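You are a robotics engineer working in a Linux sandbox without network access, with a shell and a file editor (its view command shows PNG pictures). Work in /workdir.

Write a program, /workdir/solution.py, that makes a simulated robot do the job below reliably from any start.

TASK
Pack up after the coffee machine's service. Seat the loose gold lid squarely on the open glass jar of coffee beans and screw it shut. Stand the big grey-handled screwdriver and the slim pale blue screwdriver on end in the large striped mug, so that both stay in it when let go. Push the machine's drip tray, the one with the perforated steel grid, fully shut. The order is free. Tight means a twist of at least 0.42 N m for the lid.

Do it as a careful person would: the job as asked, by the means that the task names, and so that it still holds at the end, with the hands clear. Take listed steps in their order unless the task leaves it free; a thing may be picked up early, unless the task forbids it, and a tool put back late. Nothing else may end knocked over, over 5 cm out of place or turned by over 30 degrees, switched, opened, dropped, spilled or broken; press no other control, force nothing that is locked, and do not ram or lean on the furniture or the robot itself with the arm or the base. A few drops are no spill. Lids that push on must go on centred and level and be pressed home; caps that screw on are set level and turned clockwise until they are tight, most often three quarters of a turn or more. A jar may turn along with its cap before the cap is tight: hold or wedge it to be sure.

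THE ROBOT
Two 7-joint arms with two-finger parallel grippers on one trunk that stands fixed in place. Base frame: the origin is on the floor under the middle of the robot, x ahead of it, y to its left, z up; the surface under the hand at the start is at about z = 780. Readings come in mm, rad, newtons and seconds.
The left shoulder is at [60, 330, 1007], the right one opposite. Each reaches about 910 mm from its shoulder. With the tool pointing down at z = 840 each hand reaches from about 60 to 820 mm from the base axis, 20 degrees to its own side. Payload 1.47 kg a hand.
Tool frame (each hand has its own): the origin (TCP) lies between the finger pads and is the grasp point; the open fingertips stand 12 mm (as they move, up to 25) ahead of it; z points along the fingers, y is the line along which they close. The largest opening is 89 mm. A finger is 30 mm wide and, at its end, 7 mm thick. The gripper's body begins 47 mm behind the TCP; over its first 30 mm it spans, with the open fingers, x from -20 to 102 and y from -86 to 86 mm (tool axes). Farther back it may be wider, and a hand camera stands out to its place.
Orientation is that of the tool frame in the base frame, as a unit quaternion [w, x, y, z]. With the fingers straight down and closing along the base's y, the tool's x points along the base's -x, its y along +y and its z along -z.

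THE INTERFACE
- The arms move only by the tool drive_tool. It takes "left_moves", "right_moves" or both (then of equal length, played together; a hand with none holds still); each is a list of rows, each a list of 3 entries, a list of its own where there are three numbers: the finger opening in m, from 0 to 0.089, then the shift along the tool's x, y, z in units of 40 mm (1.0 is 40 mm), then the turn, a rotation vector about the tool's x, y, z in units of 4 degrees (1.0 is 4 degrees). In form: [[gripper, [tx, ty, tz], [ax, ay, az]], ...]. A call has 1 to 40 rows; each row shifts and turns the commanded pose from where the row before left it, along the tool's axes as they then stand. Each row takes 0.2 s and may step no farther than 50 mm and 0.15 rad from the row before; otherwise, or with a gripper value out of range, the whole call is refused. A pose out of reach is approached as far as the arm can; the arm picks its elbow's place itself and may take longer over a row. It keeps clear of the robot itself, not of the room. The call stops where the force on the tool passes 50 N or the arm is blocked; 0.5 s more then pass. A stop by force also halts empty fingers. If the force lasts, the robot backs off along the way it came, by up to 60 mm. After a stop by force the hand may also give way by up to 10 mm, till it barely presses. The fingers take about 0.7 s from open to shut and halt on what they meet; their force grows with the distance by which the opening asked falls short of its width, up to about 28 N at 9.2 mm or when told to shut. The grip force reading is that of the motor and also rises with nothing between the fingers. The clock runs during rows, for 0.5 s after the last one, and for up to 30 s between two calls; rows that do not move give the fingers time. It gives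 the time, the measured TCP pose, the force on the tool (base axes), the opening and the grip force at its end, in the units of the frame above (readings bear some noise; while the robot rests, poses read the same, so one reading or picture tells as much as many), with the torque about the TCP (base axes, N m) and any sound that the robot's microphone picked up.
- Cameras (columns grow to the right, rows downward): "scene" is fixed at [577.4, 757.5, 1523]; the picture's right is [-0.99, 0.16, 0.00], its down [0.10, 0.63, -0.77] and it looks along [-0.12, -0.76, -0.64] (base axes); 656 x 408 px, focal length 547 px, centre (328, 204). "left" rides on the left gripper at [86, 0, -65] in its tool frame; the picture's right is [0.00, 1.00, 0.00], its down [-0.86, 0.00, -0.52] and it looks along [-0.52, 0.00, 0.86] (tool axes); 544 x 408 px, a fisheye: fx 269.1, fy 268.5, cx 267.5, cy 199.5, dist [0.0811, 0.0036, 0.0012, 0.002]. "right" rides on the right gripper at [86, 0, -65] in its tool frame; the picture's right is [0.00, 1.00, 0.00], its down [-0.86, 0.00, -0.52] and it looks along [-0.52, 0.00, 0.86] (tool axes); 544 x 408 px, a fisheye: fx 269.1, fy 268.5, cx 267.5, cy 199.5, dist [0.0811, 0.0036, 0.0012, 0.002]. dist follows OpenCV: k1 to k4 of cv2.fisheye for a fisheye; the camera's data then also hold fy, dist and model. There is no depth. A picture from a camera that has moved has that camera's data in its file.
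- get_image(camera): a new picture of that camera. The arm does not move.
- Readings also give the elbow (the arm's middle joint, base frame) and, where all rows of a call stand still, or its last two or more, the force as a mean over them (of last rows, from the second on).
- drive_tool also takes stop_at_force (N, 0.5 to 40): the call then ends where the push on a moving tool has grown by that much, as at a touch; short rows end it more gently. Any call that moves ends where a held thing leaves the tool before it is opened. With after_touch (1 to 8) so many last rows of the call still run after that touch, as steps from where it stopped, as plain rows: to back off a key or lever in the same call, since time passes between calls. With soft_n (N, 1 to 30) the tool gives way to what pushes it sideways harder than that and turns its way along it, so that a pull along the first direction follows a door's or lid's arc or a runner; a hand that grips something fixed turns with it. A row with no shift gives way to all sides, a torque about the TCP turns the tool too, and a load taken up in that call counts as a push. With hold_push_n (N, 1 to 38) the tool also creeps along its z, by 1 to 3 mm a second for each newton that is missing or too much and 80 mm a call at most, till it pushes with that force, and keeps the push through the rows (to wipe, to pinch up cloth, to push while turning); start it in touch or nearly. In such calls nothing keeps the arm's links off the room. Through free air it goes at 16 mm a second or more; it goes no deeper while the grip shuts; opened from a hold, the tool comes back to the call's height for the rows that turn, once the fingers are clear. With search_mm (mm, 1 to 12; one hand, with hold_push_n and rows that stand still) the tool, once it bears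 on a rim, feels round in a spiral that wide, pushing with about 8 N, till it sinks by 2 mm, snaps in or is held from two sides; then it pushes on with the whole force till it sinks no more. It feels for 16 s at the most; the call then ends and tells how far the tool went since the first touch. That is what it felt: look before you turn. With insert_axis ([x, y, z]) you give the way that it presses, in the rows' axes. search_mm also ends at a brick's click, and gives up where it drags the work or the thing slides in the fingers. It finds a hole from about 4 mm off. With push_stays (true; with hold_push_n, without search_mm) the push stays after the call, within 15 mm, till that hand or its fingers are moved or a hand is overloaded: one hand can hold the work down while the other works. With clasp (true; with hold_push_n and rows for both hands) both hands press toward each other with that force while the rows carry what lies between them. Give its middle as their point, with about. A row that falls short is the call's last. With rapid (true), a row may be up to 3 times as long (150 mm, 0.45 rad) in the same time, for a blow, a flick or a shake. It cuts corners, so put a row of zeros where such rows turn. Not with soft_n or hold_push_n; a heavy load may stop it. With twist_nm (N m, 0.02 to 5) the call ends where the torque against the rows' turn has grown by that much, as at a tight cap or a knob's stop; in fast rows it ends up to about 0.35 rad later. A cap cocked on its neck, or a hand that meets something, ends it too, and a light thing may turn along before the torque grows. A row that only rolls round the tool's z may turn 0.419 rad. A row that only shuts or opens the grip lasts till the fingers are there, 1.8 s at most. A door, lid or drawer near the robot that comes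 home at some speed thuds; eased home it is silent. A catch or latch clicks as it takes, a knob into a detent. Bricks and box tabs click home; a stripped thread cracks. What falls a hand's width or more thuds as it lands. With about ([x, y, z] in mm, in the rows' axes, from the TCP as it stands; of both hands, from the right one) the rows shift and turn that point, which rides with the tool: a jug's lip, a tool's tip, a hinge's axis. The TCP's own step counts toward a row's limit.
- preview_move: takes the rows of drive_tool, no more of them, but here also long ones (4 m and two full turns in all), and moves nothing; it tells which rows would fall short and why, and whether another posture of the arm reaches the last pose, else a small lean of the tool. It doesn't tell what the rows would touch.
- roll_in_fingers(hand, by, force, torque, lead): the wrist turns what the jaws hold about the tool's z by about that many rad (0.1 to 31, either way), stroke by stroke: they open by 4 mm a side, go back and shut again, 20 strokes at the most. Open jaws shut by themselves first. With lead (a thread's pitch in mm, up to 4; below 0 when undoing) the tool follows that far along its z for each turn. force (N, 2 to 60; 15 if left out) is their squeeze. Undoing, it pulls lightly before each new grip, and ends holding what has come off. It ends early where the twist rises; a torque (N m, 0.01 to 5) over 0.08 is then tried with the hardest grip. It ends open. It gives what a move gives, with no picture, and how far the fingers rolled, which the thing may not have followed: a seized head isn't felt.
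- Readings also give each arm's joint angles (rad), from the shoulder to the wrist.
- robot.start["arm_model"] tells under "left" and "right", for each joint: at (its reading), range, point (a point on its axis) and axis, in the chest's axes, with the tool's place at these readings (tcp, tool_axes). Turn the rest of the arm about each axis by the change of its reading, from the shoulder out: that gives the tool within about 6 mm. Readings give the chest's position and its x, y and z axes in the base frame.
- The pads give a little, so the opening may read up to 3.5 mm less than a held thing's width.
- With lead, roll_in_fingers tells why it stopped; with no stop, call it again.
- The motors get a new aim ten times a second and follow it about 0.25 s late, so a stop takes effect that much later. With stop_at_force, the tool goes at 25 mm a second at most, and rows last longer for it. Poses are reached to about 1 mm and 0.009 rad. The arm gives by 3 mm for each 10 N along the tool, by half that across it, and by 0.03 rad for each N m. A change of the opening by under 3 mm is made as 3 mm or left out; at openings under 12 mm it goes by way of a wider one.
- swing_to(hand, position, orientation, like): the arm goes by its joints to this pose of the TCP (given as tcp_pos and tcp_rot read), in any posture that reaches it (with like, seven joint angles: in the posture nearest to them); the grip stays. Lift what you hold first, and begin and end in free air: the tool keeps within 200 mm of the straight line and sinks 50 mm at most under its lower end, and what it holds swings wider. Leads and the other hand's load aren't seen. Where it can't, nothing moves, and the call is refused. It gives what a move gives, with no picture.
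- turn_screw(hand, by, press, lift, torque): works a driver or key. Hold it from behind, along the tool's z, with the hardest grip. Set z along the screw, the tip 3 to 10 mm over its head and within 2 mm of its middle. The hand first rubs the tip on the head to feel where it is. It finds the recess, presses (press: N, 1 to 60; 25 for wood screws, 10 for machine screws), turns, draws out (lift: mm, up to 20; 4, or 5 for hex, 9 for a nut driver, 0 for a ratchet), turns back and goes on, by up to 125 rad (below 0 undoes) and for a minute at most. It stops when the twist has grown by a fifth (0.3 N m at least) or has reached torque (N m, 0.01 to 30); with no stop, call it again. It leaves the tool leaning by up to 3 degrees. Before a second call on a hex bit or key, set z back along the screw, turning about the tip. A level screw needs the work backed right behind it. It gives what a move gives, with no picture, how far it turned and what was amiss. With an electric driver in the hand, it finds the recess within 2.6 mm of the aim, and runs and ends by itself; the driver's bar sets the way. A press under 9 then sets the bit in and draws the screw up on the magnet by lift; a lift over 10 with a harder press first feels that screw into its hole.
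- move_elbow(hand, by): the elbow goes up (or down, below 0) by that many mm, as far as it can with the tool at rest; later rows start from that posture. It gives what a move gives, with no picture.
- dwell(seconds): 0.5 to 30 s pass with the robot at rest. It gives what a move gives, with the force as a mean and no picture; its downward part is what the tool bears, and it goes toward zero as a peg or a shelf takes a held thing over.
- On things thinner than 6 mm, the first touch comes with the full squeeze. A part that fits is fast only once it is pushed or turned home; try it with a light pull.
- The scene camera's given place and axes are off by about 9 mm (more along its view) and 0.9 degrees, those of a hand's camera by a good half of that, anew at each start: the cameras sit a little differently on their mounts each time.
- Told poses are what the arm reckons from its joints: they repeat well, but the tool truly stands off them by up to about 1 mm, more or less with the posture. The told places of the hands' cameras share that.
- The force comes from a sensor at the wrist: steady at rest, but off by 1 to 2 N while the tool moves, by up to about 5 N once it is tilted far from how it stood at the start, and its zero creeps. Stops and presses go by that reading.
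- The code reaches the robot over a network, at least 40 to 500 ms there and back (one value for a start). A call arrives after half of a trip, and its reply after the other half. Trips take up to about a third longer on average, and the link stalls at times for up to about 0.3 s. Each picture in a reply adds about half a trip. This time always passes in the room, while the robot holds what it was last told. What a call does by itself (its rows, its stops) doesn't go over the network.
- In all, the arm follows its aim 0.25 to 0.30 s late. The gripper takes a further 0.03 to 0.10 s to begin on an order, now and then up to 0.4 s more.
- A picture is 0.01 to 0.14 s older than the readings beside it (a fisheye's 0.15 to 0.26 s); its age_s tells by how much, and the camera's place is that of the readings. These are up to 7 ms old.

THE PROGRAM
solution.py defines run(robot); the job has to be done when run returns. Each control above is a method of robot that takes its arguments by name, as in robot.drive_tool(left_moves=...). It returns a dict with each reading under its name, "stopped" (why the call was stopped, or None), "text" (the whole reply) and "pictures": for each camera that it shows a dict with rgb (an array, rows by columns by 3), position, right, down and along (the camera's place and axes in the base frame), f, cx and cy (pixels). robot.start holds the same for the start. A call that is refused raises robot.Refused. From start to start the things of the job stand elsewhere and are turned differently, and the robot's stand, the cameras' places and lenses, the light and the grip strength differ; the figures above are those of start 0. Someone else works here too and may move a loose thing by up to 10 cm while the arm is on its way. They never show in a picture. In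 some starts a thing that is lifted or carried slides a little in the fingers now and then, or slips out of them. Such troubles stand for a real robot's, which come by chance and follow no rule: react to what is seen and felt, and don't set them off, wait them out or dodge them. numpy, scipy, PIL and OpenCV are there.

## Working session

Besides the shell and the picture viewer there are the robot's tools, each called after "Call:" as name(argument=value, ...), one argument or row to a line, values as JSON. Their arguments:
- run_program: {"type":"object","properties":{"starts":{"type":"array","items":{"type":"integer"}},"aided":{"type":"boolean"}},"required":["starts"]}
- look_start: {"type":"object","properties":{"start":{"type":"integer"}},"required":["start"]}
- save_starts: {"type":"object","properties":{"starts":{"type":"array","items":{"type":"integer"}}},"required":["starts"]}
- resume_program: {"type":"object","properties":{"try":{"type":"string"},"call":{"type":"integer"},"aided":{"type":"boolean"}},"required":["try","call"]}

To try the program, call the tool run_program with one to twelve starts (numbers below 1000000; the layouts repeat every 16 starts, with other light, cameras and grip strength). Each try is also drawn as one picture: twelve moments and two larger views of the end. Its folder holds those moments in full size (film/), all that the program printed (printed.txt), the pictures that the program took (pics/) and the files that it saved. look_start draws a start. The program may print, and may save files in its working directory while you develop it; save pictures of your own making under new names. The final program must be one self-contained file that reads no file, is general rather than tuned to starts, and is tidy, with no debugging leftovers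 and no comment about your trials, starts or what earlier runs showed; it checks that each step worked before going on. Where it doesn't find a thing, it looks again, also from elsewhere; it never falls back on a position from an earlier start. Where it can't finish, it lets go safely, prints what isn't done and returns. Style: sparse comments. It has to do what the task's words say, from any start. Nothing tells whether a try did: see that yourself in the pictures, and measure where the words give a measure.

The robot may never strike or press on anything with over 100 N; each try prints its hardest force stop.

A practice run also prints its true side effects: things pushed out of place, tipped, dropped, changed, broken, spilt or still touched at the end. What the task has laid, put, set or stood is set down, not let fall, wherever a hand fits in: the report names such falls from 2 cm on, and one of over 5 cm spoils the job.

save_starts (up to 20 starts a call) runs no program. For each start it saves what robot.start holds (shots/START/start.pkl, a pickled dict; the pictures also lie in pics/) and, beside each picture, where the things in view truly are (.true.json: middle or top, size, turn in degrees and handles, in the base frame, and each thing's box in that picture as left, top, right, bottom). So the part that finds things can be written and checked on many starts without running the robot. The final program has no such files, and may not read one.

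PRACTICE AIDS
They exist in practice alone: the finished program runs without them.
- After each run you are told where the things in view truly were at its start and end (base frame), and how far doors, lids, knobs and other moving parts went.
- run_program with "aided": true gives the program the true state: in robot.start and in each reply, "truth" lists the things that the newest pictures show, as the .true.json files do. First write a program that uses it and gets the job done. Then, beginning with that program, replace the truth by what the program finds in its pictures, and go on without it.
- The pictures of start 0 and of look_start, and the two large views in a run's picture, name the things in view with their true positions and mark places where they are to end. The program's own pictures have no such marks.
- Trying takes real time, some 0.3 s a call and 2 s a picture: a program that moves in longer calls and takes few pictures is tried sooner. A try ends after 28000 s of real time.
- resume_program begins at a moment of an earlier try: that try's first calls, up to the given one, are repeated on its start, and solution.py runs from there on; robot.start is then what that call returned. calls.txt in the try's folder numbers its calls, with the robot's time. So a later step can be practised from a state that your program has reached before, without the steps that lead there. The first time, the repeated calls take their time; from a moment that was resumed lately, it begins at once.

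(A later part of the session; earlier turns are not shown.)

```bash
cd /workdir && sed -n 371,650p src/70_job.py
```

```text
    def lid_on_jar(self):
        """The middle of the lid's top, which has to sit level and low on the jar."""
        view = self.look(self.left)
        top = find_seated_lid([view], self.room.seen[JAR], 16)
        if top is not None:
            fine, normal, score = fit_lid(view, top, UP, [1.2, 1.2, 1.5, 2, 2], 3)
            if score > 0.45 and fine[2] < top[2] + 4 and normal[2] > np.cos(np.radians(5)):
                return at_height(fine, top[2])
        self.lid_askew = self.lid_turned == 0
        raise Trouble("the lid does not sit squarely on the jar")

    def revisit_lid(self):
        """After a setback: look whether the lid is on the jar, and lift it off if it sits askew."""
        left, jar = self.left, self.room.seen[JAR]
        left.gap = OPEN
        self.travel(left, (at_height(jar, BENCH + 250), tool_axes(self.stroke_range(jar)[0])))
        top = find_seated_lid([self.look(left)], jar, 130)
        if top is None:
            self.lid_turned = None
            return
        self.room.seen[JAR] = at_height(top, jar[2])
        left.move(top + 45 * UP)
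        if self.lid_askew:
            self.lift_lid(top)
            self.held = self.held._replace(origin=(self.lid_home + 5.5 * UP, self.held.origin[1]))

    def clasp_lid(self, top, azimuth):
        """Grip the lid on the jar; the twist that the wrist reads without load."""
        left = self.left
        left.settle(top + (5.5 - LID_PITCH * min(self.lid_turned, 300) / 360) * UP, tool_axes(azimuth))
        rest = left.read("ft_torque")[2]
        if abs(left.grip(0) - 2 * LID_RADIUS) > 4:
            raise Trouble("the fingers did not get the lid")
        return rest

    def twist(self, top, start, end):
        """Screw the lid down stroke by stroke until it resists with the full torque."""
        left, snug = self.left, False
        for _ in range(10):
            rest = self.clasp_lid(top, start)
            if not snug:
                snug = not left.drive(thread(start - end), twist_nm=0.2)
            while snug and wrap(bearing(left.R[:, 0]) - end) > 0 and left.read("ft_torque")[2] - rest < TIGHT:
                left.drive([(np.zeros(3), [0, 0, np.radians(2.5)]), STILL, STILL])
            self.lid_turned += wrap(start - bearing(left.pose()[1][:, 0]))
            tight = left.read("ft_torque")[2] - rest >= TIGHT
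            dbg("turned", self.lid_turned, left.read("ft_torque")[2] - rest)
            left.grip(82)
            if tight:
                return
        raise Trouble("the lid turns without getting tight")

    def untwist(self, top, start, end):
        while self.lid_turned > -30:
            self.clasp_lid(top, end)
            self.left.drive(thread(end - start))
            self.left.grip(82)
            self.lid_turned -= start - end
        self.lid_turned, self.lid_askew = 0.0, True

    def screw_lid(self):
        left, right, jar = self.left, self.right, self.room.seen[JAR]
        start, end = self.stroke_range(jar)
        left.gap = OPEN
        left.move(at_height(jar, BENCH + LID_SEATED + 8), tool_axes(start))
        standby, before, (p, R) = self.holding_route(self.lid_on_jar())
        right.swing(*standby, LEVEL)
        try:
            right.move(*before)
            right.settle(p - 50 * R[:, 2], R)
            if right.feel(p, 5) or abs(right.grip(0) - 2 * JAR_RADIUS) > 6:
                raise Trouble("the right hand did not get round the jar")
            top = self.lid_on_jar()
            self.twist(top, start, end)
            if self.lid_turned < 150:
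                self.untwist(top, start, end)
                raise Trouble("the lid jammed before it was down")
        finally:
            left.grip(OPEN)
            right.grip(OPEN)
            right.move(*before, stride=15)
            right.move(*standby)
            right.swing(PARK["right"], tool_axes(180), HANGING)
        self.rise()

    def close_jar(self):
        if not self.held and (self.lid_turned is not None or self.lid_fell):
            self.revisit_lid()
        if self.lid_turned is None:
            self.fetch_lid()
            self.seat_lid()
        self.screw_lid()

    # ---- the screwdrivers

    def take_driver(self, driver):
        left, opening = self.left, driver.width + 22

        def above(pose):
            middle = pose[:3] + heading(pose[3]) * driver.length / 2
            return [aimed(middle, 270, pose[3] + aside, tilt) for aside in (0, 60, -60, 180) for tilt in (30, 10)]

        def grasp(pose, tilt):
            R = tool_axes(pose[3], tilt)
            spot = at_height(pose[:3] + heading(pose[3]) * (driver.grip - 4), BENCH + 1.5)
            return spot - R @ [-15 * np.sin(np.radians(tilt * 3)), 0, tip_reach(driver.width)], R
        left.gap = opening
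        pose = self.sight(driver.name, above)
        tilts = (30, 25, 20, 15, 10, 5, 0)
        routes = [[(p + 120 * UP, R), (p, R)] for p, R in (grasp(pose, tilt) for tilt in tilts)]
        tilt = tilts[self.safest(left, routes, opening)]
        p, R = grasp(pose, tilt)
        self.travel(left, (p + 120 * UP, R))
        left.move(p + 70 * UP)
        seen = self.confirm(driver.name)
        way = heading(seen[3])
        pose = np.r_[seen[:3] + way * (way @ (pose - seen)[:3]), seen[3]]
        p, R = grasp(pose, tilt)
        left.settle(p + 25 * UP, R)
        if left.feel(p, 4, stride=3) and left.p[2] > p[2] + 4:
            raise Trouble(f"a finger met something beside the {driver.name}")
        width = left.grip(0)
        if abs(width - driver.width) > 4.5:
            raise Trouble(f"the fingers did not get the {driver.name}")
        p, R = left.pose()
        butt, axis = (pose[:3] - p) @ R * [1, 0, 1], unit(way @ R * [1, 0, 1])
        parts = [rod_points(driver, butt, axis, *span) for span in ((-5, driver.neck), (driver.neck + 3, driver.length))]
        self.held = Held(driver.name, width, parts, butt, axis, (p, R))
        self.look(left)
        left.move(p + 25 * UP, stride=10)
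        self.rise()
        self.check_hold()
        self.look(left)

    def insertions(self, driver, mug):
        """Routes that lower the held screwdriver into the mug, leaning as it will come to rest."""
        held = self.held
        tip = held.point + driver.length * held.axis
        lean, back = (10, 15) if driver is BLUE else (32, 27)
        others = [bearing(-axis) for _, axis, _ in self.room.stood.values()]
        routes = []
        for body in (130, 110, 150, 90, 170, 70, 190, 50, 210, 230):
            leanings = [(others[0] + side * swing, side * 10) for swing in (60, 100) for side in (1, -1)] if others else [
                (body + (170 if driver is BLUE else -110), 0)]
            for azimuth, aside in leanings:
                def pose(height, back, lean):
                    down = -np.sin(np.radians(lean)) * heading(azimuth) - np.cos(np.radians(lean)) * UP
                    R = aligned(held.axis, np.array([0, 0, -1.0]), down, heading(body))
                    spot = mug + aside * heading(azimuth + 90) - back * heading(azimuth)
                    return at_height(spot, BENCH + height) - R @ tip, R
                routes.append([pose(135, 0, 15), pose(80, 0, 15), pose(18, back, lean), pose(MUG_FLOOR, back, lean)])
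        return routes

    def lower_driver(self, driver, mouth, low):
        """Down through the mug's mouth, over into the lean, and on until the tip bears on the floor."""
        left = self.left

        def tip_height():
            p, R = left.pose()
            return (p + R @ (self.held.point + driver.length * self.held.axis))[2] - BENCH
        if left.feel(mouth[0], 3, mouth[1]):
            raise Trouble(f"the {driver.name} met the mug's rim")
        if left.feel(low[0], 4, low[1]):
            self.check_hold()
            ease = Path(left.p, left.R, *mouth)
            left.move(*ease.at(0.25))
        touched = left.feel(left.p - (tip_height() + 15) * UP, 3, stride=2)
        dbg("floor", tip_height() - MUG_FLOOR)
        self.check_hold()
        if not touched or tip_height() > MUG_FLOOR + 22:
            raise Trouble(f"the {driver.name} did not get down to the mug's floor")

    def stand_driver(self, driver):
        left = self.left
        if driver.name in self.room.stood:
            return
        if not self.holding(driver.name):
            self.take_driver(driver)

        def beside(mug):
            return [aimed(mug + aside * heading(azimuth + 90), distance, azimuth, -15)
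                    for distance in (300, 340) for azimuth in (130, 100, 160, 70) for aside in (-85, 85)]
        mug = self.sight(MUG, beside)
        routes = self.insertions(driver, mug)
        meant = (MUG, "handle", *self.room.stood)
        for _ in range(2):
            hover, mouth, low, floor = routes[self.safest(left, routes, driver.width + 20, meant)]
            self.travel(left, hover)
            if left.rehearse([mouth, low, floor]):
                break
        self.look(left)
        try:
            self.lower_driver(driver, mouth, low)
            if not mug_in_place(self.look(left), mug):
                raise Trouble("the mug is no longer where it was")
        except Trouble:
            if left.read("finger_gap") > 2:
                left.feel(mouth[0], 8, mouth[1])
            left.move(*hover, stride=15)
            raise
        left.grip(driver.width + 20)
        held, self.held = self.held, None
        del self.room.seen[driver.name]
        p, R = left.pose()
        self.room.stood[driver.name] = p + R @ held.point - mug, R @ held.axis, driver
        left.move(left.p - 50 * left.R[:, 2], stride=12)
        left.move(left.p + 70 * UP)
        self.inspect_mug()
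        if driver.name not in self.room.stood:
            raise Trouble(f"the {driver.name} did not stay in the mug")

    def inspect_mug(self):
        """Note which screwdrivers stand in the mug, and how."""
        left, views = self.left, []
        drivers = [driver for _, _, driver in self.room.stood.values()]
        left.gap = OPEN
        for azimuths in ((130, 60), (95, 165)):
            for azimuth in azimuths:
                self.travel(left, *[aimed(self.room.seen[MUG] + 30 * UP, distance, azimuth + aside, tilt)
                                    for distance in (260, 300) for aside in (0, 30) for tilt in (5, -10)])
                views.append(self.look(left))
            mug = FINDERS[MUG](views, self.room.seen[MUG], 130)
            if mug is not None:
                self.room.seen[MUG] = mug
            fits = [find_standing(driver, views, self.room.seen[MUG]) for driver in drivers]
            if all(score > (0.4 if driver is BLUE else 0.55) for driver, (_, _, score) in zip(drivers, fits)):
                break
        for driver, (butt, axis, _) in zip(drivers, fits):
            self.room.stood[driver.name] = butt - self.room.seen[MUG], axis, driver
        self.doubtful = [driver.name for driver, (_, _, score) in zip(drivers, fits) if score < (0.33 if driver is BLUE else 0.42)]
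        if self.doubtful:
            self.survey(*self.doubtful)
        for name in self.doubtful:
            if name in self.room.seen:
                del self.room.stood[name]

    # ---- the whole

    def attempt(self, step, *arguments):
        try:
            step(*arguments)
            return True
        except (Trouble, self.robot.Refused) as trouble:
            print(f"setback: {trouble}")
            dbg("TROUBLE", str(trouble))
            return False

    def persist(self, step, *arguments):
        """Try a step until it works; True if it did."""
        for failures in range(1, 7):
            if self.attempt(step, *arguments):
                return True
            self.attempt(self.back_off)
            if self.held and failures % 2 == 0:
                self.attempt(self.put_back)
        return False


def run(robot):
    job = Job(robot)
    undone = []
    if not job.persist(job.shut_tray):
        undone.append("the drip tray is not shut")
    job.persist(job.survey, LID, JAR, MUG, BLUE.name, GREY.name)
    if not job.persist(job.close_jar):
        undone.append("the jar is not screwed shut")
    for driver in (BLUE, GREY):
        job.persist(job.stand_driver, driver)
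    if BLUE.name in job.doubtful:
        job.persist(job.stand_driver, BLUE)
    for driver in (BLUE, GREY):
        if driver.name not in job.room.stood or driver.name in job.doubtful:
            undone.append(f"the {driver.name} was not seen standing in the mug")
    print("not done: " + "; ".join(undone) if undone else "all done")
```

Call:
run_program(
  starts=[411,412,413,414,415,416,417,418,419,420],
  aided=true,
)

```text
start 411: the program ran to its end; ended at 279 s after 131 calls; force stops 0; side effects: none; picture: runs/020_start411/film.png
truly, at the start (base frame, mm): bean jar middle [475.0, 180.0, 839.0], turned -115.0 degrees; grey screwdriver middle [749.0, 170.0, 791.0], turned -178.0 degrees; striped mug middle [536.0, -9.0, 825.0], turned -149.0 degrees; blue screwdriver middle [638.0, 144.0, 787.0], turned -172.0 degrees; drip tray middle [503.0, -212.0, 805.0], slid to 115.0 (shut 0.0, open 230.0); cup size dial middle [518.0, -125.0, 1056.0], turned to 0.0 degrees (shut 0.0, open 120.0); power key middle [516.0, -178.0, 1053.0], slid to -0.0 (shut 0.0, open 2.0); coffee key middle [515.0, -206.0, 1053.0], slid to -0.0 (shut 0.0, open 2.0); rinse key middle [516.0, -234.0, 1053.0], slid to -0.0 (shut 0.0, open 2.0); aroma dial middle [518.0, -285.0, 1053.0], turned to 0.0 degrees (shut 0.0, open 120.0); coffee spout middle [492.0, -206.0, 927.0], slid to 0.0 (shut 0.0, open 12.0); rail bracket middle [591.0, -268.0, 1057.0], slid to 0.0 (shut 0.0, open 8.0); drip grid middle [410.0, -199.0, 813.0], turned 180.0 degrees; lid middle [330.0, 170.0, 787.0], turned 180.0 degrees; grounds box middle [540.0, -224.0, 833.0], turned 180.0 degrees; brew unit middle [652.0, -252.0, 945.0], turned 180.0 degrees
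truly, at the end (base frame, mm): bean jar middle [473.0, 182.0, 839.0], turned -115.0 degrees; grey screwdriver middle [583.0, 2.0, 872.0], turned -5.0 degrees; striped mug middle [536.0, -9.0, 825.0], turned -149.0 degrees; blue screwdriver middle [555.0, -6.0, 839.0], turned -105.0 degrees; drip tray middle [618.0, -213.0, 805.0], slid to -0.0 (shut 0.0, open 230.0); cup size dial middle [518.0, -125.0, 1056.0], turned to 0.0 degrees (shut 0.0, open 120.0); coffee spout middle [492.0, -206.0, 926.0], slid to 0.1 (shut 0.0, open 12.0); lid middle [473.0, 182.0, 894.0], turned -51.0 degrees; rail bracket middle [591.0, -268.0, 1057.0], slid to 0.0 (shut 0.0, open 8.0); flat brush middle [609.0, 73.0, 784.0], turned -170.0 degrees; coffee machine middle [694.0, -199.0, 942.0], turned 180.0 degrees; drip grid middle [525.0, -199.0, 813.0], turned 180.0 degrees; old outlet valve middle [746.0, 16.0, 798.0], turned 180.0 degrees; brew unit middle [652.0, -252.0, 945.0], turned 180.0 degrees; torch switch middle [613.0, 285.0, 816.0], slid to -0.0 (shut 0.0, open 6.0); syringe middle [783.0, 117.0, 788.0], turned -41.0 degrees
truly, parts that move: drip tray slides from 0 (shut) to 230 (open) mm: 115 at the start, -0 to 115 on the way, -0 at the end; cup size dial turns from 0 (shut) to 120 (open) degrees: 0 at the start, 0 to 0 on the way, 0 at the end; power key slides from 0 (shut) to 2 (open) mm: -0 at the start, -0 to -0 on the way, -0 at the end; coffee key slides from 0 (shut) to 2 (open) mm: -0 at the start, -0 to -0 on the way, -0 at the end; rinse key slides from 0 (shut) to 2 (open) mm: -0 at the start, -0 to -0 on the way, -0 at the end; aroma dial turns from 0 (shut) to 120 (open) degrees: 0 at the start, 0 to 0 on the way, 0 at the end; coffee spout slides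 from 0 (shut) to 12 (open) mm: 0 at the start, 0 to 0.1 on the way, 0.1 at the end; rail bracket slides from 0 (shut) to 8 (open) mm: 0 at the start, 0 to 0 on the way, 0 at the end
all done
cpu 16.1

start 412: the program ran to its end; ended at 338 s after 170 calls; force stops 0; side effects: none; picture: runs/020_start412/film.png
truly, at the start (base frame, mm): bean jar middle [444.0, 348.0, 839.0], turned 91.0 degrees; grey screwdriver middle [799.0, 170.0, 791.0], turned -178.0 degrees; striped mug middle [586.0, -9.0, 825.0], turned -149.0 degrees; blue screwdriver middle [688.0, 144.0, 787.0], turned -172.0 degrees; drip tray middle [553.0, -212.0, 805.0], slid to 115.0 (shut 0.0, open 230.0); cup size dial middle [568.0, -124.0, 1056.0], turned to 0.0 degrees (shut 0.0, open 120.0); power key middle [566.0, -178.0, 1053.0], slid to -0.0 (shut 0.0, open 2.0); coffee key middle [565.0, -206.0, 1053.0], slid to -0.0 (shut 0.0, open 2.0); rinse key middle [566.0, -234.0, 1053.0], slid to -0.0 (shut 0.0, open 2.0); aroma dial middle [568.0, -285.0, 1053.0], turned to 0.0 degrees (shut 0.0, open 120.0); coffee spout middle [542.0, -206.0, 927.0], slid to 0.0 (shut 0.0, open 12.0); rail bracket middle [642.0, -268.0, 1057.0], slid to 0.0 (shut 0.0, open 8.0); drip grid middle [460.0, -199.0, 813.0], turned -180.0 degrees; lid middle [380.0, 170.0, 787.0], turned -180.0 degrees; brew unit middle [702.0, -252.0, 945.0], turned -180.0 degrees; grounds box middle [590.0, -224.0, 833.0], turned -180.0 degrees
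truly, at the end (base frame, mm): bean jar middle [445.0, 348.0, 839.0], turned 90.0 degrees; grey screwdriver middle [627.0, 19.0, 873.0], turned 22.0 degrees; striped mug middle [586.0, -9.0, 825.0], turned -149.0 degrees; blue screwdriver middle [615.0, 5.0, 840.0], turned -57.0 degrees; drip tray middle [668.0, -212.0, 805.0], slid to -0.0 (shut 0.0, open 230.0); lid middle [445.0, 348.0, 894.0], turned -84.0 degrees; cup size dial middle [568.0, -124.0, 1056.0], turned to 0.0 degrees (shut 0.0, open 120.0); coffee spout middle [542.0, -206.0, 926.0], slid to 0.1 (shut 0.0, open 12.0); rail bracket middle [642.0, -268.0, 1057.0], slid to 0.0 (shut 0.0, open 8.0); drip grid middle [575.0, -199.0, 813.0], turned 180.0 degrees; torch switch middle [663.0, 286.0, 816.0], slid to -0.0 (shut 0.0, open 6.0); pocket torch middle [672.0, 289.0, 797.0], turned 20.0 degrees; espresso cup middle [630.0, 450.0, 808.0], turned -160.0 degrees; brew unit middle [702.0, -252.0, 945.0], turned -180.0 degrees; service door middle [697.0, -301.0, 957.0], turned to 0.0 degrees (shut 0.0, open 100.0); teaspoon middle [580.0, 570.0, 787.0], turned -128.0 degrees
truly, parts that move: drip tray slides from 0 (shut) to 230 (open) mm: 115 at the start, -0 to 115 on the way, -0 at the end; cup size dial turns from 0 (shut) to 120 (open) degrees: 0 at the start, 0 to 0 on the way, 0 at the end; power key slides from 0 (shut) to 2 (open) mm: -0 at the start, -0 to -0 on the way, -0 at the end; coffee key slides from 0 (shut) to 2 (open) mm: -0 at the start, -0 to -0 on the way, -0 at the end; rinse key slides from 0 (shut) to 2 (open) mm: -0 at the start, -0 to -0 on the way, -0 at the end; aroma dial turns from 0 (shut) to 120 (open) degrees: 0 at the start, 0 to 0 on the way, 0 at the end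; coffee spout slides from 0 (shut) to 12 (open) mm: 0 at the start, 0 to 0.1 on the way, 0.1 at the end; rail bracket slides from 0 (shut) to 8 (open) mm: 0 at the start, 0 to 0 on the way, 0 at the end
not done: the grey screwdriver was not seen standing in the mug
cpu 63.1

start 413: the program ran to its end; ended at 287 s after 137 calls; force stops 0; side effects: none; picture: runs/020_start413/film.png
truly, at the start (base frame, mm): bean jar middle [441.0, 340.0, 839.0], turned -162.0 degrees; grey screwdriver middle [849.0, 170.0, 791.0], turned -178.0 degrees; striped mug middle [636.0, -9.0, 825.0], turned -149.0 degrees; blue screwdriver middle [738.0, 144.0, 787.0], turned -172.0 degrees; drip tray middle [603.0, -213.0, 805.0], slid to 115.0 (shut 0.0, open 230.0); cup size dial middle [618.0, -125.0, 1056.0], turned to 0.0 degrees (shut 0.0, open 120.0); power key middle [616.0, -178.0, 1053.0], slid to -0.0 (shut 0.0, open 2.0); coffee key middle [615.0, -206.0, 1053.0], slid to -0.0 (shut 0.0, open 2.0); rinse key middle [616.0, -234.0, 1053.0], slid to -0.0 (shut 0.0, open 2.0); aroma dial middle [618.0, -285.0, 1053.0], turned to 0.0 degrees (shut 0.0, open 120.0); coffee spout middle [592.0, -206.0, 927.0], slid to 0.0 (shut 0.0, open 12.0); rail bracket middle [691.0, -268.0, 1057.0], slid to 0.0 (shut 0.0, open 8.0); drip grid middle [510.0, -199.0, 813.0], turned 180.0 degrees; grounds box middle [640.0, -224.0, 833.0], turned 180.0 degrees
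truly, at the end (base frame, mm): bean jar middle [441.0, 340.0, 839.0], turned -162.0 degrees; grey screwdriver middle [680.0, 14.0, 873.0], turned 9.0 degrees; striped mug middle [636.0, -9.0, 825.0], turned -149.0 degrees; blue screwdriver middle [657.0, -1.0, 839.0], turned -48.0 degrees; drip tray middle [718.0, -213.0, 805.0], slid to -0.0 (shut 0.0, open 230.0); cup size dial middle [618.0, -125.0, 1056.0], turned to 0.0 degrees (shut 0.0, open 120.0); flat brush middle [709.0, 73.0, 784.0], turned -170.0 degrees; coffee spout middle [592.0, -206.0, 926.0], slid to 0.1 (shut 0.0, open 12.0); rail bracket middle [691.0, -268.0, 1057.0], slid to 0.0 (shut 0.0, open 8.0); coffee machine middle [794.0, -199.0, 942.0], turned 180.0 degrees; old outlet valve middle [846.0, 16.0, 798.0], turned 180.0 degrees; brew unit middle [752.0, -252.0, 945.0], turned 180.0 degrees; torch switch middle [713.0, 285.0, 816.0], slid to -0.0 (shut 0.0, open 6.0); drip grid middle [625.0, -199.0, 813.0], turned 180.0 degrees; pocket torch middle [722.0, 288.0, 797.0], turned 20.0 degrees; syringe middle [883.0, 117.0, 788.0], turned -41.0 degrees
truly, parts that move: drip tray slides from 0 (shut) to 230 (open) mm: 115 at the start, -0 to 115 on the way, -0 at the end; cup size dial turns from 0 (shut) to 120 (open) degrees: 0 at the start, 0 to 0 on the way, 0 at the end; power key slides from 0 (shut) to 2 (open) mm: -0 at the start, -0 to -0 on the way, -0 at the end; coffee key slides from 0 (shut) to 2 (open) mm: -0 at the start, -0 to -0 on the way, -0 at the end; rinse key slides from 0 (shut) to 2 (open) mm: -0 at the start, -0 to -0 on the way, -0 at the end; aroma dial turns from 0 (shut) to 120 (open) degrees: 0 at the start, 0 to 0 on the way, 0 at the end; coffee spout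 slides from 0 (shut) to 12 (open) mm: 0 at the start, 0 to 0.1 on the way, 0.1 at the end; rail bracket slides from 0 (shut) to 8 (open) mm: 0 at the start, 0 to 0 on the way, 0 at the end
all done
cpu 18.3

start 414: the program ran to its end; ended at 276 s after 145 calls; force stops 0; side effects: none; picture: runs/020_start414/film.png
truly, at the start (base frame, mm): bean jar middle [428.0, 345.0, 839.0], turned -56.0 degrees; grey screwdriver middle [799.0, 120.0, 791.0], turned -178.0 degrees; striped mug middle [586.0, -59.0, 825.0], turned -149.0 degrees; blue screwdriver middle [688.0, 94.0, 787.0], turned -172.0 degrees; drip tray middle [553.0, -263.0, 805.0], slid to 115.0 (shut 0.0, open 230.0); cup size dial middle [568.0, -175.0, 1056.0], turned to 0.0 degrees (shut 0.0, open 120.0); power key middle [566.0, -228.0, 1053.0], slid to -0.0 (shut 0.0, open 2.0); coffee key middle [565.0, -256.0, 1053.0], slid to -0.0 (shut 0.0, open 2.0); rinse key middle [566.0, -284.0, 1053.0], slid to -0.0 (shut 0.0, open 2.0); aroma dial middle [568.0, -335.0, 1053.0], turned to 0.0 degrees (shut 0.0, open 120.0); coffee spout middle [542.0, -256.0, 927.0], slid to 0.0 (shut 0.0, open 12.0); rail bracket middle [641.0, -318.0, 1057.0], slid to 0.0 (shut 0.0, open 8.0); drip grid middle [460.0, -249.0, 813.0], turned 180.0 degrees; lid middle [380.0, 120.0, 787.0], turned 180.0 degrees; grounds box middle [590.0, -274.0, 833.0], turned 180.0 degrees; brew unit middle [702.0, -302.0, 945.0], turned 180.0 degrees
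truly, at the end (base frame, mm): bean jar middle [428.0, 347.0, 839.0], turned -56.0 degrees; grey screwdriver middle [633.0, -46.0, 872.0], turned -3.0 degrees; striped mug middle [586.0, -59.0, 825.0], turned -149.0 degrees; blue screwdriver middle [606.0, -55.0, 840.0], turned -61.0 degrees; drip tray middle [668.0, -263.0, 805.0], slid to -0.0 (shut 0.0, open 230.0); cup size dial middle [568.0, -175.0, 1056.0], turned to 0.0 degrees (shut 0.0, open 120.0); coffee spout middle [542.0, -256.0, 926.0], slid to 0.1 (shut 0.0, open 12.0); flat brush middle [659.0, 23.0, 784.0], turned -170.0 degrees; rail bracket middle [641.0, -318.0, 1057.0], slid to 0.0 (shut 0.0, open 8.0); coffee machine middle [744.0, -249.0, 942.0], turned 180.0 degrees; old outlet valve middle [796.0, -34.0, 798.0], turned 180.0 degrees; brew unit middle [702.0, -302.0, 945.0], turned 180.0 degrees; torch switch middle [663.0, 235.0, 816.0], slid to -0.0 (shut 0.0, open 6.0); drip grid middle [575.0, -249.0, 813.0], turned 180.0 degrees; pocket torch middle [672.0, 239.0, 797.0], turned 20.0 degrees; syringe middle [833.0, 67.0, 788.0], turned -41.0 degrees
truly, parts that move: drip tray slides from 0 (shut) to 230 (open) mm: 115 at the start, -0 to 115 on the way, -0 at the end; cup size dial turns from 0 (shut) to 120 (open) degrees: 0 at the start, 0 to 0 on the way, 0 at the end; power key slides from 0 (shut) to 2 (open) mm: -0 at the start, -0 to -0 on the way, -0 at the end; coffee key slides from 0 (shut) to 2 (open) mm: -0 at the start, -0 to -0 on the way, -0 at the end; rinse key slides from 0 (shut) to 2 (open) mm: -0 at the start, -0 to -0 on the way, -0 at the end; aroma dial turns from 0 (shut) to 120 (open) degrees: 0 at the start, 0 to 0 on the way, 0 at the end; coffee spout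 slides from 0 (shut) to 12 (open) mm: 0 at the start, 0 to 0.1 on the way, 0.1 at the end; rail bracket slides from 0 (shut) to 8 (open) mm: 0 at the start, 0 to 0 on the way, 0 at the end
all done
cpu 19.3

start 415: the program ran to its end; ended at 317 s after 141 calls; force stops 0; side effects: none; picture: runs/020_start415/film.png
truly, at the start (base frame, mm): bean jar middle [467.0, 278.0, 839.0], turned 21.0 degrees; grey screwdriver middle [799.0, 120.0, 791.0], turned -178.0 degrees; striped mug middle [586.0, -59.0, 825.0], turned -149.0 degrees; blue screwdriver middle [688.0, 94.0, 787.0], turned -172.0 degrees; drip tray middle [553.0, -263.0, 805.0], slid to 115.0 (shut 0.0, open 230.0); cup size dial middle [568.0, -175.0, 1056.0], turned to 0.0 degrees (shut 0.0, open 120.0); power key middle [566.0, -228.0, 1053.0], slid to -0.0 (shut 0.0, open 2.0); coffee key middle [565.0, -256.0, 1053.0], slid to -0.0 (shut 0.0, open 2.0); rinse key middle [566.0, -284.0, 1053.0], slid to -0.0 (shut 0.0, open 2.0); coffee spout middle [542.0, -256.0, 927.0], slid to 0.0 (shut 0.0, open 12.0); aroma dial middle [568.0, -335.0, 1053.0], turned to 0.0 degrees (shut 0.0, open 120.0); drip grid middle [460.0, -249.0, 813.0], turned 180.0 degrees; rail bracket middle [641.0, -318.0, 1057.0], slid to 0.0 (shut 0.0, open 8.0); lid middle [380.0, 120.0, 787.0], turned 180.0 degrees; grounds box middle [590.0, -274.0, 833.0], turned 180.0 degrees; brew unit middle [702.0, -302.0, 945.0], turned 180.0 degrees
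truly, at the end (base frame, mm): bean jar middle [467.0, 279.0, 839.0], turned 21.0 degrees; grey screwdriver middle [633.0, -46.0, 872.0], turned -3.0 degrees; striped mug middle [586.0, -59.0, 825.0], turned -149.0 degrees; blue screwdriver middle [606.0, -55.0, 840.0], turned -59.0 degrees; drip tray middle [668.0, -263.0, 805.0], slid to -0.0 (shut 0.0, open 230.0); cup size dial middle [568.0, -175.0, 1056.0], turned to 0.0 degrees (shut 0.0, open 120.0); coffee spout middle [542.0, -256.0, 926.0], slid to 0.1 (shut 0.0, open 12.0); flat brush middle [659.0, 23.0, 784.0], turned -170.0 degrees; rail bracket middle [641.0, -318.0, 1057.0], slid to -0.0 (shut 0.0, open 8.0); coffee machine middle [744.0, -249.0, 942.0], turned 180.0 degrees; old outlet valve middle [796.0, -34.0, 798.0], turned 180.0 degrees; brew unit middle [702.0, -302.0, 945.0], turned 180.0 degrees; torch switch middle [663.0, 235.0, 816.0], slid to -0.0 (shut 0.0, open 6.0); lid middle [467.0, 279.0, 894.0], turned -81.0 degrees; drip grid middle [575.0, -249.0, 813.0], turned 180.0 degrees; pocket torch middle [672.0, 239.0, 797.0], turned 20.0 degrees
truly, parts that move: drip tray slides from 0 (shut) to 230 (open) mm: 115 at the start, -0 to 115 on the way, -0 at the end; cup size dial turns from 0 (shut) to 120 (open) degrees: 0 at the start, 0 to 0 on the way, 0 at the end; power key slides from 0 (shut) to 2 (open) mm: -0 at the start, -0 to -0 on the way, -0 at the end; coffee key slides from 0 (shut) to 2 (open) mm: -0 at the start, -0 to -0 on the way, -0 at the end; rinse key slides from 0 (shut) to 2 (open) mm: -0 at the start, -0 to -0 on the way, -0 at the end; coffee spout slides from 0 (shut) to 12 (open) mm: 0 at the start, 0 to 0.1 on the way, 0.1 at the end; aroma dial turns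 from 0 (shut) to 120 (open) degrees: 0 at the start, 0 to 0 on the way, 0 at the end; rail bracket slides from 0 (shut) to 8 (open) mm: 0 at the start, 0 to 0 on the way, -0 at the end
all done
cpu 17.1

start 416: the program ran to its end; ended at 264 s after 133 calls; force stops 0; side effects: none; picture: runs/020_start416/film.png
truly, at the start (base frame, mm): bean jar middle [405.0, 309.0, 839.0], turned 6.0 degrees; grey screwdriver middle [799.0, 170.0, 791.0], turned -178.0 degrees; striped mug middle [586.0, -9.0, 825.0], turned -149.0 degrees; blue screwdriver middle [688.0, 144.0, 787.0], turned -172.0 degrees; drip tray middle [553.0, -213.0, 805.0], slid to 115.0 (shut 0.0, open 230.0); cup size dial middle [568.0, -125.0, 1056.0], turned to 0.0 degrees (shut 0.0, open 120.0); power key middle [566.0, -178.0, 1053.0], slid to -0.0 (shut 0.0, open 2.0); coffee key middle [565.0, -206.0, 1053.0], slid to -0.0 (shut 0.0, open 2.0); rinse key middle [566.0, -234.0, 1053.0], slid to -0.0 (shut 0.0, open 2.0); coffee spout middle [542.0, -206.0, 927.0], slid to 0.0 (shut 0.0, open 12.0); aroma dial middle [568.0, -285.0, 1053.0], turned to 0.0 degrees (shut 0.0, open 120.0); drip grid middle [460.0, -199.0, 813.0], turned 180.0 degrees; rail bracket middle [641.0, -268.0, 1057.0], slid to 0.0 (shut 0.0, open 8.0); grounds box middle [590.0, -224.0, 833.0], turned 180.0 degrees; lid middle [380.0, 170.0, 787.0], turned 180.0 degrees; coffee puck middle [616.0, -197.0, 796.0], turned 180.0 degrees
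truly, at the end (base frame, mm): bean jar middle [407.0, 310.0, 839.0], turned 4.0 degrees; grey screwdriver middle [633.0, 5.0, 872.0], turned -3.0 degrees; striped mug middle [586.0, -9.0, 825.0], turned -149.0 degrees; blue screwdriver middle [606.0, -5.0, 839.0], turned -60.0 degrees; drip tray middle [668.0, -213.0, 805.0], slid to -0.0 (shut 0.0, open 230.0); cup size dial middle [568.0, -125.0, 1056.0], turned to 0.0 degrees (shut 0.0, open 120.0); power key middle [566.0, -178.0, 1053.0], slid to -0.0 (shut 0.0, open 2.0); coffee key middle [565.0, -206.0, 1053.0], slid to -0.0 (shut 0.0, open 2.0); rinse key middle [566.0, -234.0, 1053.0], slid to -0.0 (shut 0.0, open 2.0); coffee spout middle [542.0, -206.0, 926.0], slid to 0.1 (shut 0.0, open 12.0); aroma dial middle [568.0, -285.0, 1053.0], turned to 0.0 degrees (shut 0.0, open 120.0); coffee machine middle [744.0, -199.0, 942.0], turned 180.0 degrees; flat brush middle [659.0, 73.0, 784.0], turned -170.0 degrees; brew unit middle [702.0, -252.0, 945.0], turned 180.0 degrees; drip grid middle [575.0, -199.0, 813.0], turned 180.0 degrees; service door middle [697.0, -301.0, 957.0], turned to 0.0 degrees (shut 0.0, open 100.0)
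truly, parts that move: drip tray slides from 0 (shut) to 230 (open) mm: 115 at the start, -0 to 115 on the way, -0 at the end; cup size dial turns from 0 (shut) to 120 (open) degrees: 0 at the start, 0 to 0 on the way, 0 at the end; power key slides from 0 (shut) to 2 (open) mm: -0 at the start, -0 to -0 on the way, -0 at the end; coffee key slides from 0 (shut) to 2 (open) mm: -0 at the start, -0 to -0 on the way, -0 at the end; rinse key slides from 0 (shut) to 2 (open) mm: -0 at the start, -0 to -0 on the way, -0 at the end; coffee spout slides from 0 (shut) to 12 (open) mm: 0 at the start, 0 to 0.1 on the way, 0.1 at the end; aroma dial turns from 0 (shut) to 120 (open) degrees: 0 at the start, 0 to 0 on the way, 0 at the end; rail bracket slides from 0 (shut) to 8 (open) mm: 0 at the start, 0 to 0 on the way, -0 at the end
all done
cpu 16.4

start 417: the program ran to its end; ended at 257 s after 139 calls; force stops 0; side effects: none; picture: runs/020_start417/film.png
truly, at the start (base frame, mm): bean jar middle [551.0, 151.0, 839.0], turned 24.0 degrees; grey screwdriver middle [849.0, 170.0, 791.0], turned -178.0 degrees; striped mug middle [636.0, -9.0, 825.0], turned -149.0 degrees; blue screwdriver middle [738.0, 144.0, 787.0], turned -172.0 degrees; drip tray middle [603.0, -213.0, 805.0], slid to 115.0 (shut 0.0, open 230.0); cup size dial middle [618.0, -125.0, 1056.0], turned to 0.0 degrees (shut 0.0, open 120.0); power key middle [616.0, -178.0, 1053.0], slid to -0.0 (shut 0.0, open 2.0); coffee key middle [615.0, -206.0, 1053.0], slid to -0.0 (shut 0.0, open 2.0); rinse key middle [616.0, -234.0, 1053.0], slid to -0.0 (shut 0.0, open 2.0); aroma dial middle [618.0, -285.0, 1053.0], turned to 0.0 degrees (shut 0.0, open 120.0); lid middle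 [430.0, 170.0, 787.0], turned 180.0 degrees; coffee spout middle [592.0, -206.0, 927.0], slid to 0.0 (shut 0.0, open 12.0); rail bracket middle [691.0, -268.0, 1057.0], slid to 0.0 (shut 0.0, open 8.0); drip grid middle [510.0, -199.0, 813.0], turned 180.0 degrees; grounds box middle [640.0, -224.0, 833.0], turned 180.0 degrees; pocket torch middle [722.0, 288.0, 797.0], turned 20.0 degrees
truly, at the end (base frame, mm): bean jar middle [551.0, 152.0, 839.0], turned 23.0 degrees; grey screwdriver middle [682.0, -8.0, 872.0], turned -24.0 degrees; striped mug middle [636.0, -9.0, 825.0], turned -149.0 degrees; blue screwdriver middle [653.0, -7.0, 838.0], turned -121.0 degrees; drip tray middle [718.0, -213.0, 805.0], slid to -0.0 (shut 0.0, open 230.0); cup size dial middle [618.0, -125.0, 1056.0], turned to 0.0 degrees (shut 0.0, open 120.0); lid middle [551.0, 152.0, 894.0], turned -111.0 degrees; flat brush middle [709.0, 73.0, 784.0], turned -170.0 degrees; coffee spout middle [592.0, -206.0, 926.0], slid to 0.1 (shut 0.0, open 12.0); rail bracket middle [691.0, -268.0, 1057.0], slid to 0.0 (shut 0.0, open 8.0); coffee machine middle [794.0, -199.0, 942.0], turned 180.0 degrees; old outlet valve middle [846.0, 16.0, 798.0], turned 180.0 degrees; brew unit middle [752.0, -252.0, 945.0], turned 180.0 degrees; drip grid middle [625.0, -199.0, 813.0], turned 180.0 degrees; pocket torch middle [722.0, 288.0, 797.0], turned 20.0 degrees; syringe middle [883.0, 117.0, 788.0], turned -41.0 degrees
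truly, parts that move: drip tray slides from 0 (shut) to 230 (open) mm: 115 at the start, -0 to 115 on the way, -0 at the end; cup size dial turns from 0 (shut) to 120 (open) degrees: 0 at the start, 0 to 0 on the way, 0 at the end; power key slides from 0 (shut) to 2 (open) mm: -0 at the start, -0 to -0 on the way, -0 at the end; coffee key slides from 0 (shut) to 2 (open) mm: -0 at the start, -0 to -0 on the way, -0 at the end; rinse key slides from 0 (shut) to 2 (open) mm: -0 at the start, -0 to -0 on the way, -0 at the end; aroma dial turns from 0 (shut) to 120 (open) degrees: 0 at the start, 0 to 0 on the way, 0 at the end; coffee spout slides from 0 (shut) to 12 (open) mm: 0 at the start, 0 to 0.1 on the way, 0.1 at the end; rail bracket slides from 0 (shut) to 8 (open) mm: 0 at the start, 0 to 0 on the way, 0 at the end
all done
cpu 17.9

start 418: the program ran to its end; ended at 277 s after 141 calls; force stops 0; side effects: none; picture: runs/020_start418/film.png
truly, at the start (base frame, mm): bean jar middle [473.0, 342.0, 839.0], turned -176.0 degrees; grey screwdriver middle [799.0, 120.0, 791.0], turned -178.0 degrees; striped mug middle [586.0, -59.0, 825.0], turned -149.0 degrees; blue screwdriver middle [688.0, 94.0, 787.0], turned -172.0 degrees; drip tray middle [553.0, -263.0, 805.0], slid to 115.0 (shut 0.0, open 230.0); cup size dial middle [568.0, -175.0, 1056.0], turned to 0.0 degrees (shut 0.0, open 120.0); power key middle [566.0, -228.0, 1053.0], slid to -0.0 (shut 0.0, open 2.0); rinse key middle [566.0, -284.0, 1053.0], slid to -0.0 (shut 0.0, open 2.0); coffee spout middle [542.0, -256.0, 927.0], slid to 0.0 (shut 0.0, open 12.0); aroma dial middle [568.0, -335.0, 1053.0], turned to 0.0 degrees (shut 0.0, open 120.0); drip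 grid middle [460.0, -249.0, 813.0], turned 180.0 degrees; lid middle [380.0, 120.0, 787.0], turned 180.0 degrees; rail bracket middle [641.0, -318.0, 1057.0], slid to 0.0 (shut 0.0, open 8.0); grounds box middle [590.0, -274.0, 833.0], turned 180.0 degrees; brew unit middle [702.0, -302.0, 945.0], turned 180.0 degrees; flat brush middle [659.0, 23.0, 784.0], turned -170.0 degrees
truly, at the end (base frame, mm): bean jar middle [474.0, 342.0, 839.0], turned -178.0 degrees; grey screwdriver middle [632.0, -43.0, 873.0], turned 0.0 degrees; striped mug middle [586.0, -59.0, 825.0], turned -149.0 degrees; blue screwdriver middle [606.0, -54.0, 839.0], turned -61.0 degrees; drip tray middle [668.0, -263.0, 805.0], slid to -0.0 (shut 0.0, open 230.0); cup size dial middle [568.0, -175.0, 1056.0], turned to 0.0 degrees (shut 0.0, open 120.0); coffee spout middle [542.0, -256.0, 926.0], slid to 0.1 (shut 0.0, open 12.0); flat brush middle [659.0, 23.0, 784.0], turned -170.0 degrees; rail bracket middle [641.0, -318.0, 1057.0], slid to 0.0 (shut 0.0, open 8.0); coffee machine middle [744.0, -249.0, 942.0], turned 180.0 degrees; old outlet valve middle [796.0, -34.0, 798.0], turned 180.0 degrees; brew unit middle [702.0, -302.0, 945.0], turned 180.0 degrees; torch switch middle [663.0, 235.0, 816.0], slid to -0.0 (shut 0.0, open 6.0); drip grid middle [575.0, -249.0, 813.0], turned 180.0 degrees; pocket torch middle [672.0, 239.0, 797.0], turned 20.0 degrees; syringe middle [833.0, 67.0, 788.0], turned -41.0 degrees
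truly, parts that move: drip tray slides from 0 (shut) to 230 (open) mm: 115 at the start, -0 to 115 on the way, -0 at the end; cup size dial turns from 0 (shut) to 120 (open) degrees: 0 at the start, 0 to 0 on the way, 0 at the end; power key slides from 0 (shut) to 2 (open) mm: -0 at the start, -0 to -0 on the way, -0 at the end; rinse key slides from 0 (shut) to 2 (open) mm: -0 at the start, -0 to -0 on the way, -0 at the end; coffee spout slides from 0 (shut) to 12 (open) mm: 0 at the start, 0 to 0.1 on the way, 0.1 at the end; aroma dial turns from 0 (shut) to 120 (open) degrees: 0 at the start, 0 to 0 on the way, 0 at the end; rail bracket slides from 0 (shut) to 8 (open) mm: 0 at the start, 0 to 0 on the way, 0 at the end; torch switch slides from 0 (shut) to 6 (open) mm: -0 at the start, -0 to -0 on the way, -0 at the end
all done
cpu 18.1

start 419: the program ran to its end; ended at 263 s after 132 calls; force stops 1, the hardest at 50 N; side effects: none; picture: runs/020_start419/film.png
truly, at the start (base frame, mm): bean jar middle [416.0, 428.0, 839.0], turned -69.0 degrees; grey screwdriver middle [749.0, 170.0, 791.0], turned -178.0 degrees; striped mug middle [536.0, -9.0, 825.0], turned -149.0 degrees; blue screwdriver middle [638.0, 144.0, 787.0], turned -172.0 degrees; drip tray middle [503.0, -212.0, 805.0], slid to 115.0 (shut 0.0, open 230.0); cup size dial middle [518.0, -125.0, 1056.0], turned to 0.0 degrees (shut 0.0, open 120.0); power key middle [516.0, -178.0, 1053.0], slid to -0.0 (shut 0.0, open 2.0); rinse key middle [516.0, -234.0, 1053.0], slid to -0.0 (shut 0.0, open 2.0); aroma dial middle [518.0, -285.0, 1053.0], turned to 0.0 degrees (shut 0.0, open 120.0); rail bracket middle [591.0, -268.0, 1057.0], slid to 0.0 (shut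 0.0, open 8.0); coffee spout middle [492.0, -206.0, 927.0], slid to 0.0 (shut 0.0, open 12.0); lid middle [330.0, 170.0, 787.0], turned 180.0 degrees; drip grid middle [410.0, -199.0, 813.0], turned 180.0 degrees; pocket torch middle [622.0, 289.0, 797.0], turned 20.0 degrees; espresso cup middle [580.0, 450.0, 808.0], turned -160.0 degrees; brew unit middle [652.0, -252.0, 945.0], turned 180.0 degrees
truly, at the end (base frame, mm): bean jar middle [417.0, 428.0, 839.0], turned -71.0 degrees; grey screwdriver middle [582.0, 7.0, 873.0], turned 0.0 degrees; striped mug middle [536.0, -9.0, 825.0], turned -149.0 degrees; blue screwdriver middle [556.0, -3.0, 839.0], turned -62.0 degrees; drip tray middle [618.0, -213.0, 805.0], slid to 0.0 (shut 0.0, open 230.0); cup size dial middle [518.0, -125.0, 1056.0], turned to 0.0 degrees (shut 0.0, open 120.0); power key middle [516.0, -178.0, 1053.0], slid to -0.0 (shut 0.0, open 2.0); coffee key middle [515.0, -206.0, 1053.0], slid to -0.0 (shut 0.0, open 2.0); rinse key middle [516.0, -234.0, 1053.0], slid to -0.0 (shut 0.0, open 2.0); coffee spout middle [492.0, -206.0, 926.0], slid to 0.1 (shut 0.0, open 12.0); front rail screw middle [580.0, -262.0, 1055.0], turned to 0.0 degrees (shut 0.0, open 720.0); rail bracket middle [591.0, -268.0, 1057.0], slid to 0.0 (shut 0.0, open 8.0); flat brush middle [609.0, 73.0, 784.0], turned -170.0 degrees; coffee machine middle [694.0, -199.0, 942.0], turned 180.0 degrees; drip grid middle [525.0, -199.0, 813.0], turned 180.0 degrees; old outlet valve middle [746.0, 16.0, 798.0], turned 180.0 degrees
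truly, parts that move: drip tray slides from 0 (shut) to 230 (open) mm: 115 at the start, -0 to 115 on the way, 0 at the end; cup size dial turns from 0 (shut) to 120 (open) degrees: 0 at the start, 0 to 0 on the way, 0 at the end; power key slides from 0 (shut) to 2 (open) mm: -0 at the start, -0 to -0 on the way, -0 at the end; rinse key slides from 0 (shut) to 2 (open) mm: -0 at the start, -0 to -0 on the way, -0 at the end; aroma dial turns from 0 (shut) to 120 (open) degrees: 0 at the start, 0 to 0 on the way, 0 at the end; rail bracket slides from 0 (shut) to 8 (open) mm: 0 at the start, 0 to 0 on the way, 0 at the end; coffee spout slides from 0 (shut) to 12 (open) mm: 0 at the start, 0 to 0.1 on the way, 0.1 at the end; coffee key slides from 0 (shut) to 2 (open) mm: -0 at the start, -0 to -0 on the way, -0 at the end
all done
cpu 16.8

start 420: the program ran to its end; ended at 744 s after 291 calls; force stops 0; side effects: none; picture: runs/020_start420/film.png
truly, at the start (base frame, mm): bean jar middle [353.0, 341.0, 839.0], turned -54.0 degrees; grey screwdriver middle [749.0, 220.0, 791.0], turned -178.0 degrees; striped mug middle [536.0, 41.0, 825.0], turned -149.0 degrees; blue screwdriver middle [638.0, 194.0, 787.0], turned -172.0 degrees; drip tray middle [503.0, -162.0, 805.0], slid to 115.0 (shut 0.0, open 230.0); cup size dial middle [518.0, -74.0, 1056.0], turned to 0.0 degrees (shut 0.0, open 120.0); power key middle [516.0, -128.0, 1053.0], slid to -0.0 (shut 0.0, open 2.0); coffee key middle [515.0, -156.0, 1053.0], slid to -0.0 (shut 0.0, open 2.0); rinse key middle [516.0, -184.0, 1053.0], slid to -0.0 (shut 0.0, open 2.0); aroma dial middle [518.0, -235.0, 1053.0], turned to 0.0 degrees (shut 0.0, open 120.0); coffee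 spout middle [492.0, -156.0, 927.0], slid to 0.0 (shut 0.0, open 12.0); rail bracket middle [592.0, -218.0, 1057.0], slid to 0.0 (shut 0.0, open 8.0); brew unit middle [652.0, -202.0, 945.0], turned -180.0 degrees; coffee machine middle [694.0, -148.0, 942.0], turned 180.0 degrees; drip grid middle [410.0, -149.0, 813.0], turned -180.0 degrees; grounds box middle [540.0, -174.0, 833.0], turned -180.0 degrees
truly, at the end (base frame, mm): bean jar middle [351.0, 342.0, 839.0], turned -54.0 degrees; grey screwdriver middle [583.0, 52.0, 872.0], turned -8.0 degrees; striped mug middle [536.0, 41.0, 825.0], turned -149.0 degrees; blue screwdriver middle [552.0, 45.0, 838.0], turned -105.0 degrees; drip tray middle [618.0, -162.0, 805.0], slid to -0.0 (shut 0.0, open 230.0); cup size dial middle [518.0, -74.0, 1056.0], turned to 0.0 degrees (shut 0.0, open 120.0); lid middle [351.0, 342.0, 894.0], turned -84.0 degrees; coffee spout middle [492.0, -156.0, 926.0], slid to 0.1 (shut 0.0, open 12.0); aroma dial middle [518.0, -235.0, 1053.0], turned to 0.0 degrees (shut 0.0, open 120.0); drip grid middle [525.0, -149.0, 813.0], turned 180.0 degrees; torch switch middle [613.0, 336.0, 816.0], slid to -0.0 (shut 0.0, open 6.0); pocket torch middle [622.0, 339.0, 797.0], turned 20.0 degrees; flat brush middle [609.0, 124.0, 784.0], turned -170.0 degrees; espresso cup middle [580.0, 500.0, 808.0], turned -160.0 degrees; coffee machine middle [694.0, -148.0, 942.0], turned 180.0 degrees; grounds box middle [655.0, -174.0, 833.0], turned 180.0 degrees
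truly, parts that move: drip tray slides from 0 (shut) to 230 (open) mm: 115 at the start, -0 to 115 on the way, -0 at the end; cup size dial turns from 0 (shut) to 120 (open) degrees: 0 at the start, 0 to 0 on the way, 0 at the end; power key slides from 0 (shut) to 2 (open) mm: -0 at the start, -0 to -0 on the way, -0 at the end; coffee key slides from 0 (shut) to 2 (open) mm: -0 at the start, -0 to -0 on the way, -0 at the end; rinse key slides from 0 (shut) to 2 (open) mm: -0 at the start, -0 to -0 on the way, -0 at the end; aroma dial turns from 0 (shut) to 120 (open) degrees: 0 at the start, 0 to 0 on the way, 0 at the end; coffee spout slides from 0 (shut) to 12 (open) mm: 0 at the start, 0 to 0.1 on the way, 0.1 at the end; rail bracket slides from 0 (shut) to 8 (open) mm: 0 at the start, 0 to 0 on the way, -0 at the end
setback: the blue screwdriver is nowhere to be seen
not done: the blue screwdriver was not seen standing in the mug; the grey screwdriver was not seen standing in the mug
cpu 181.0
```

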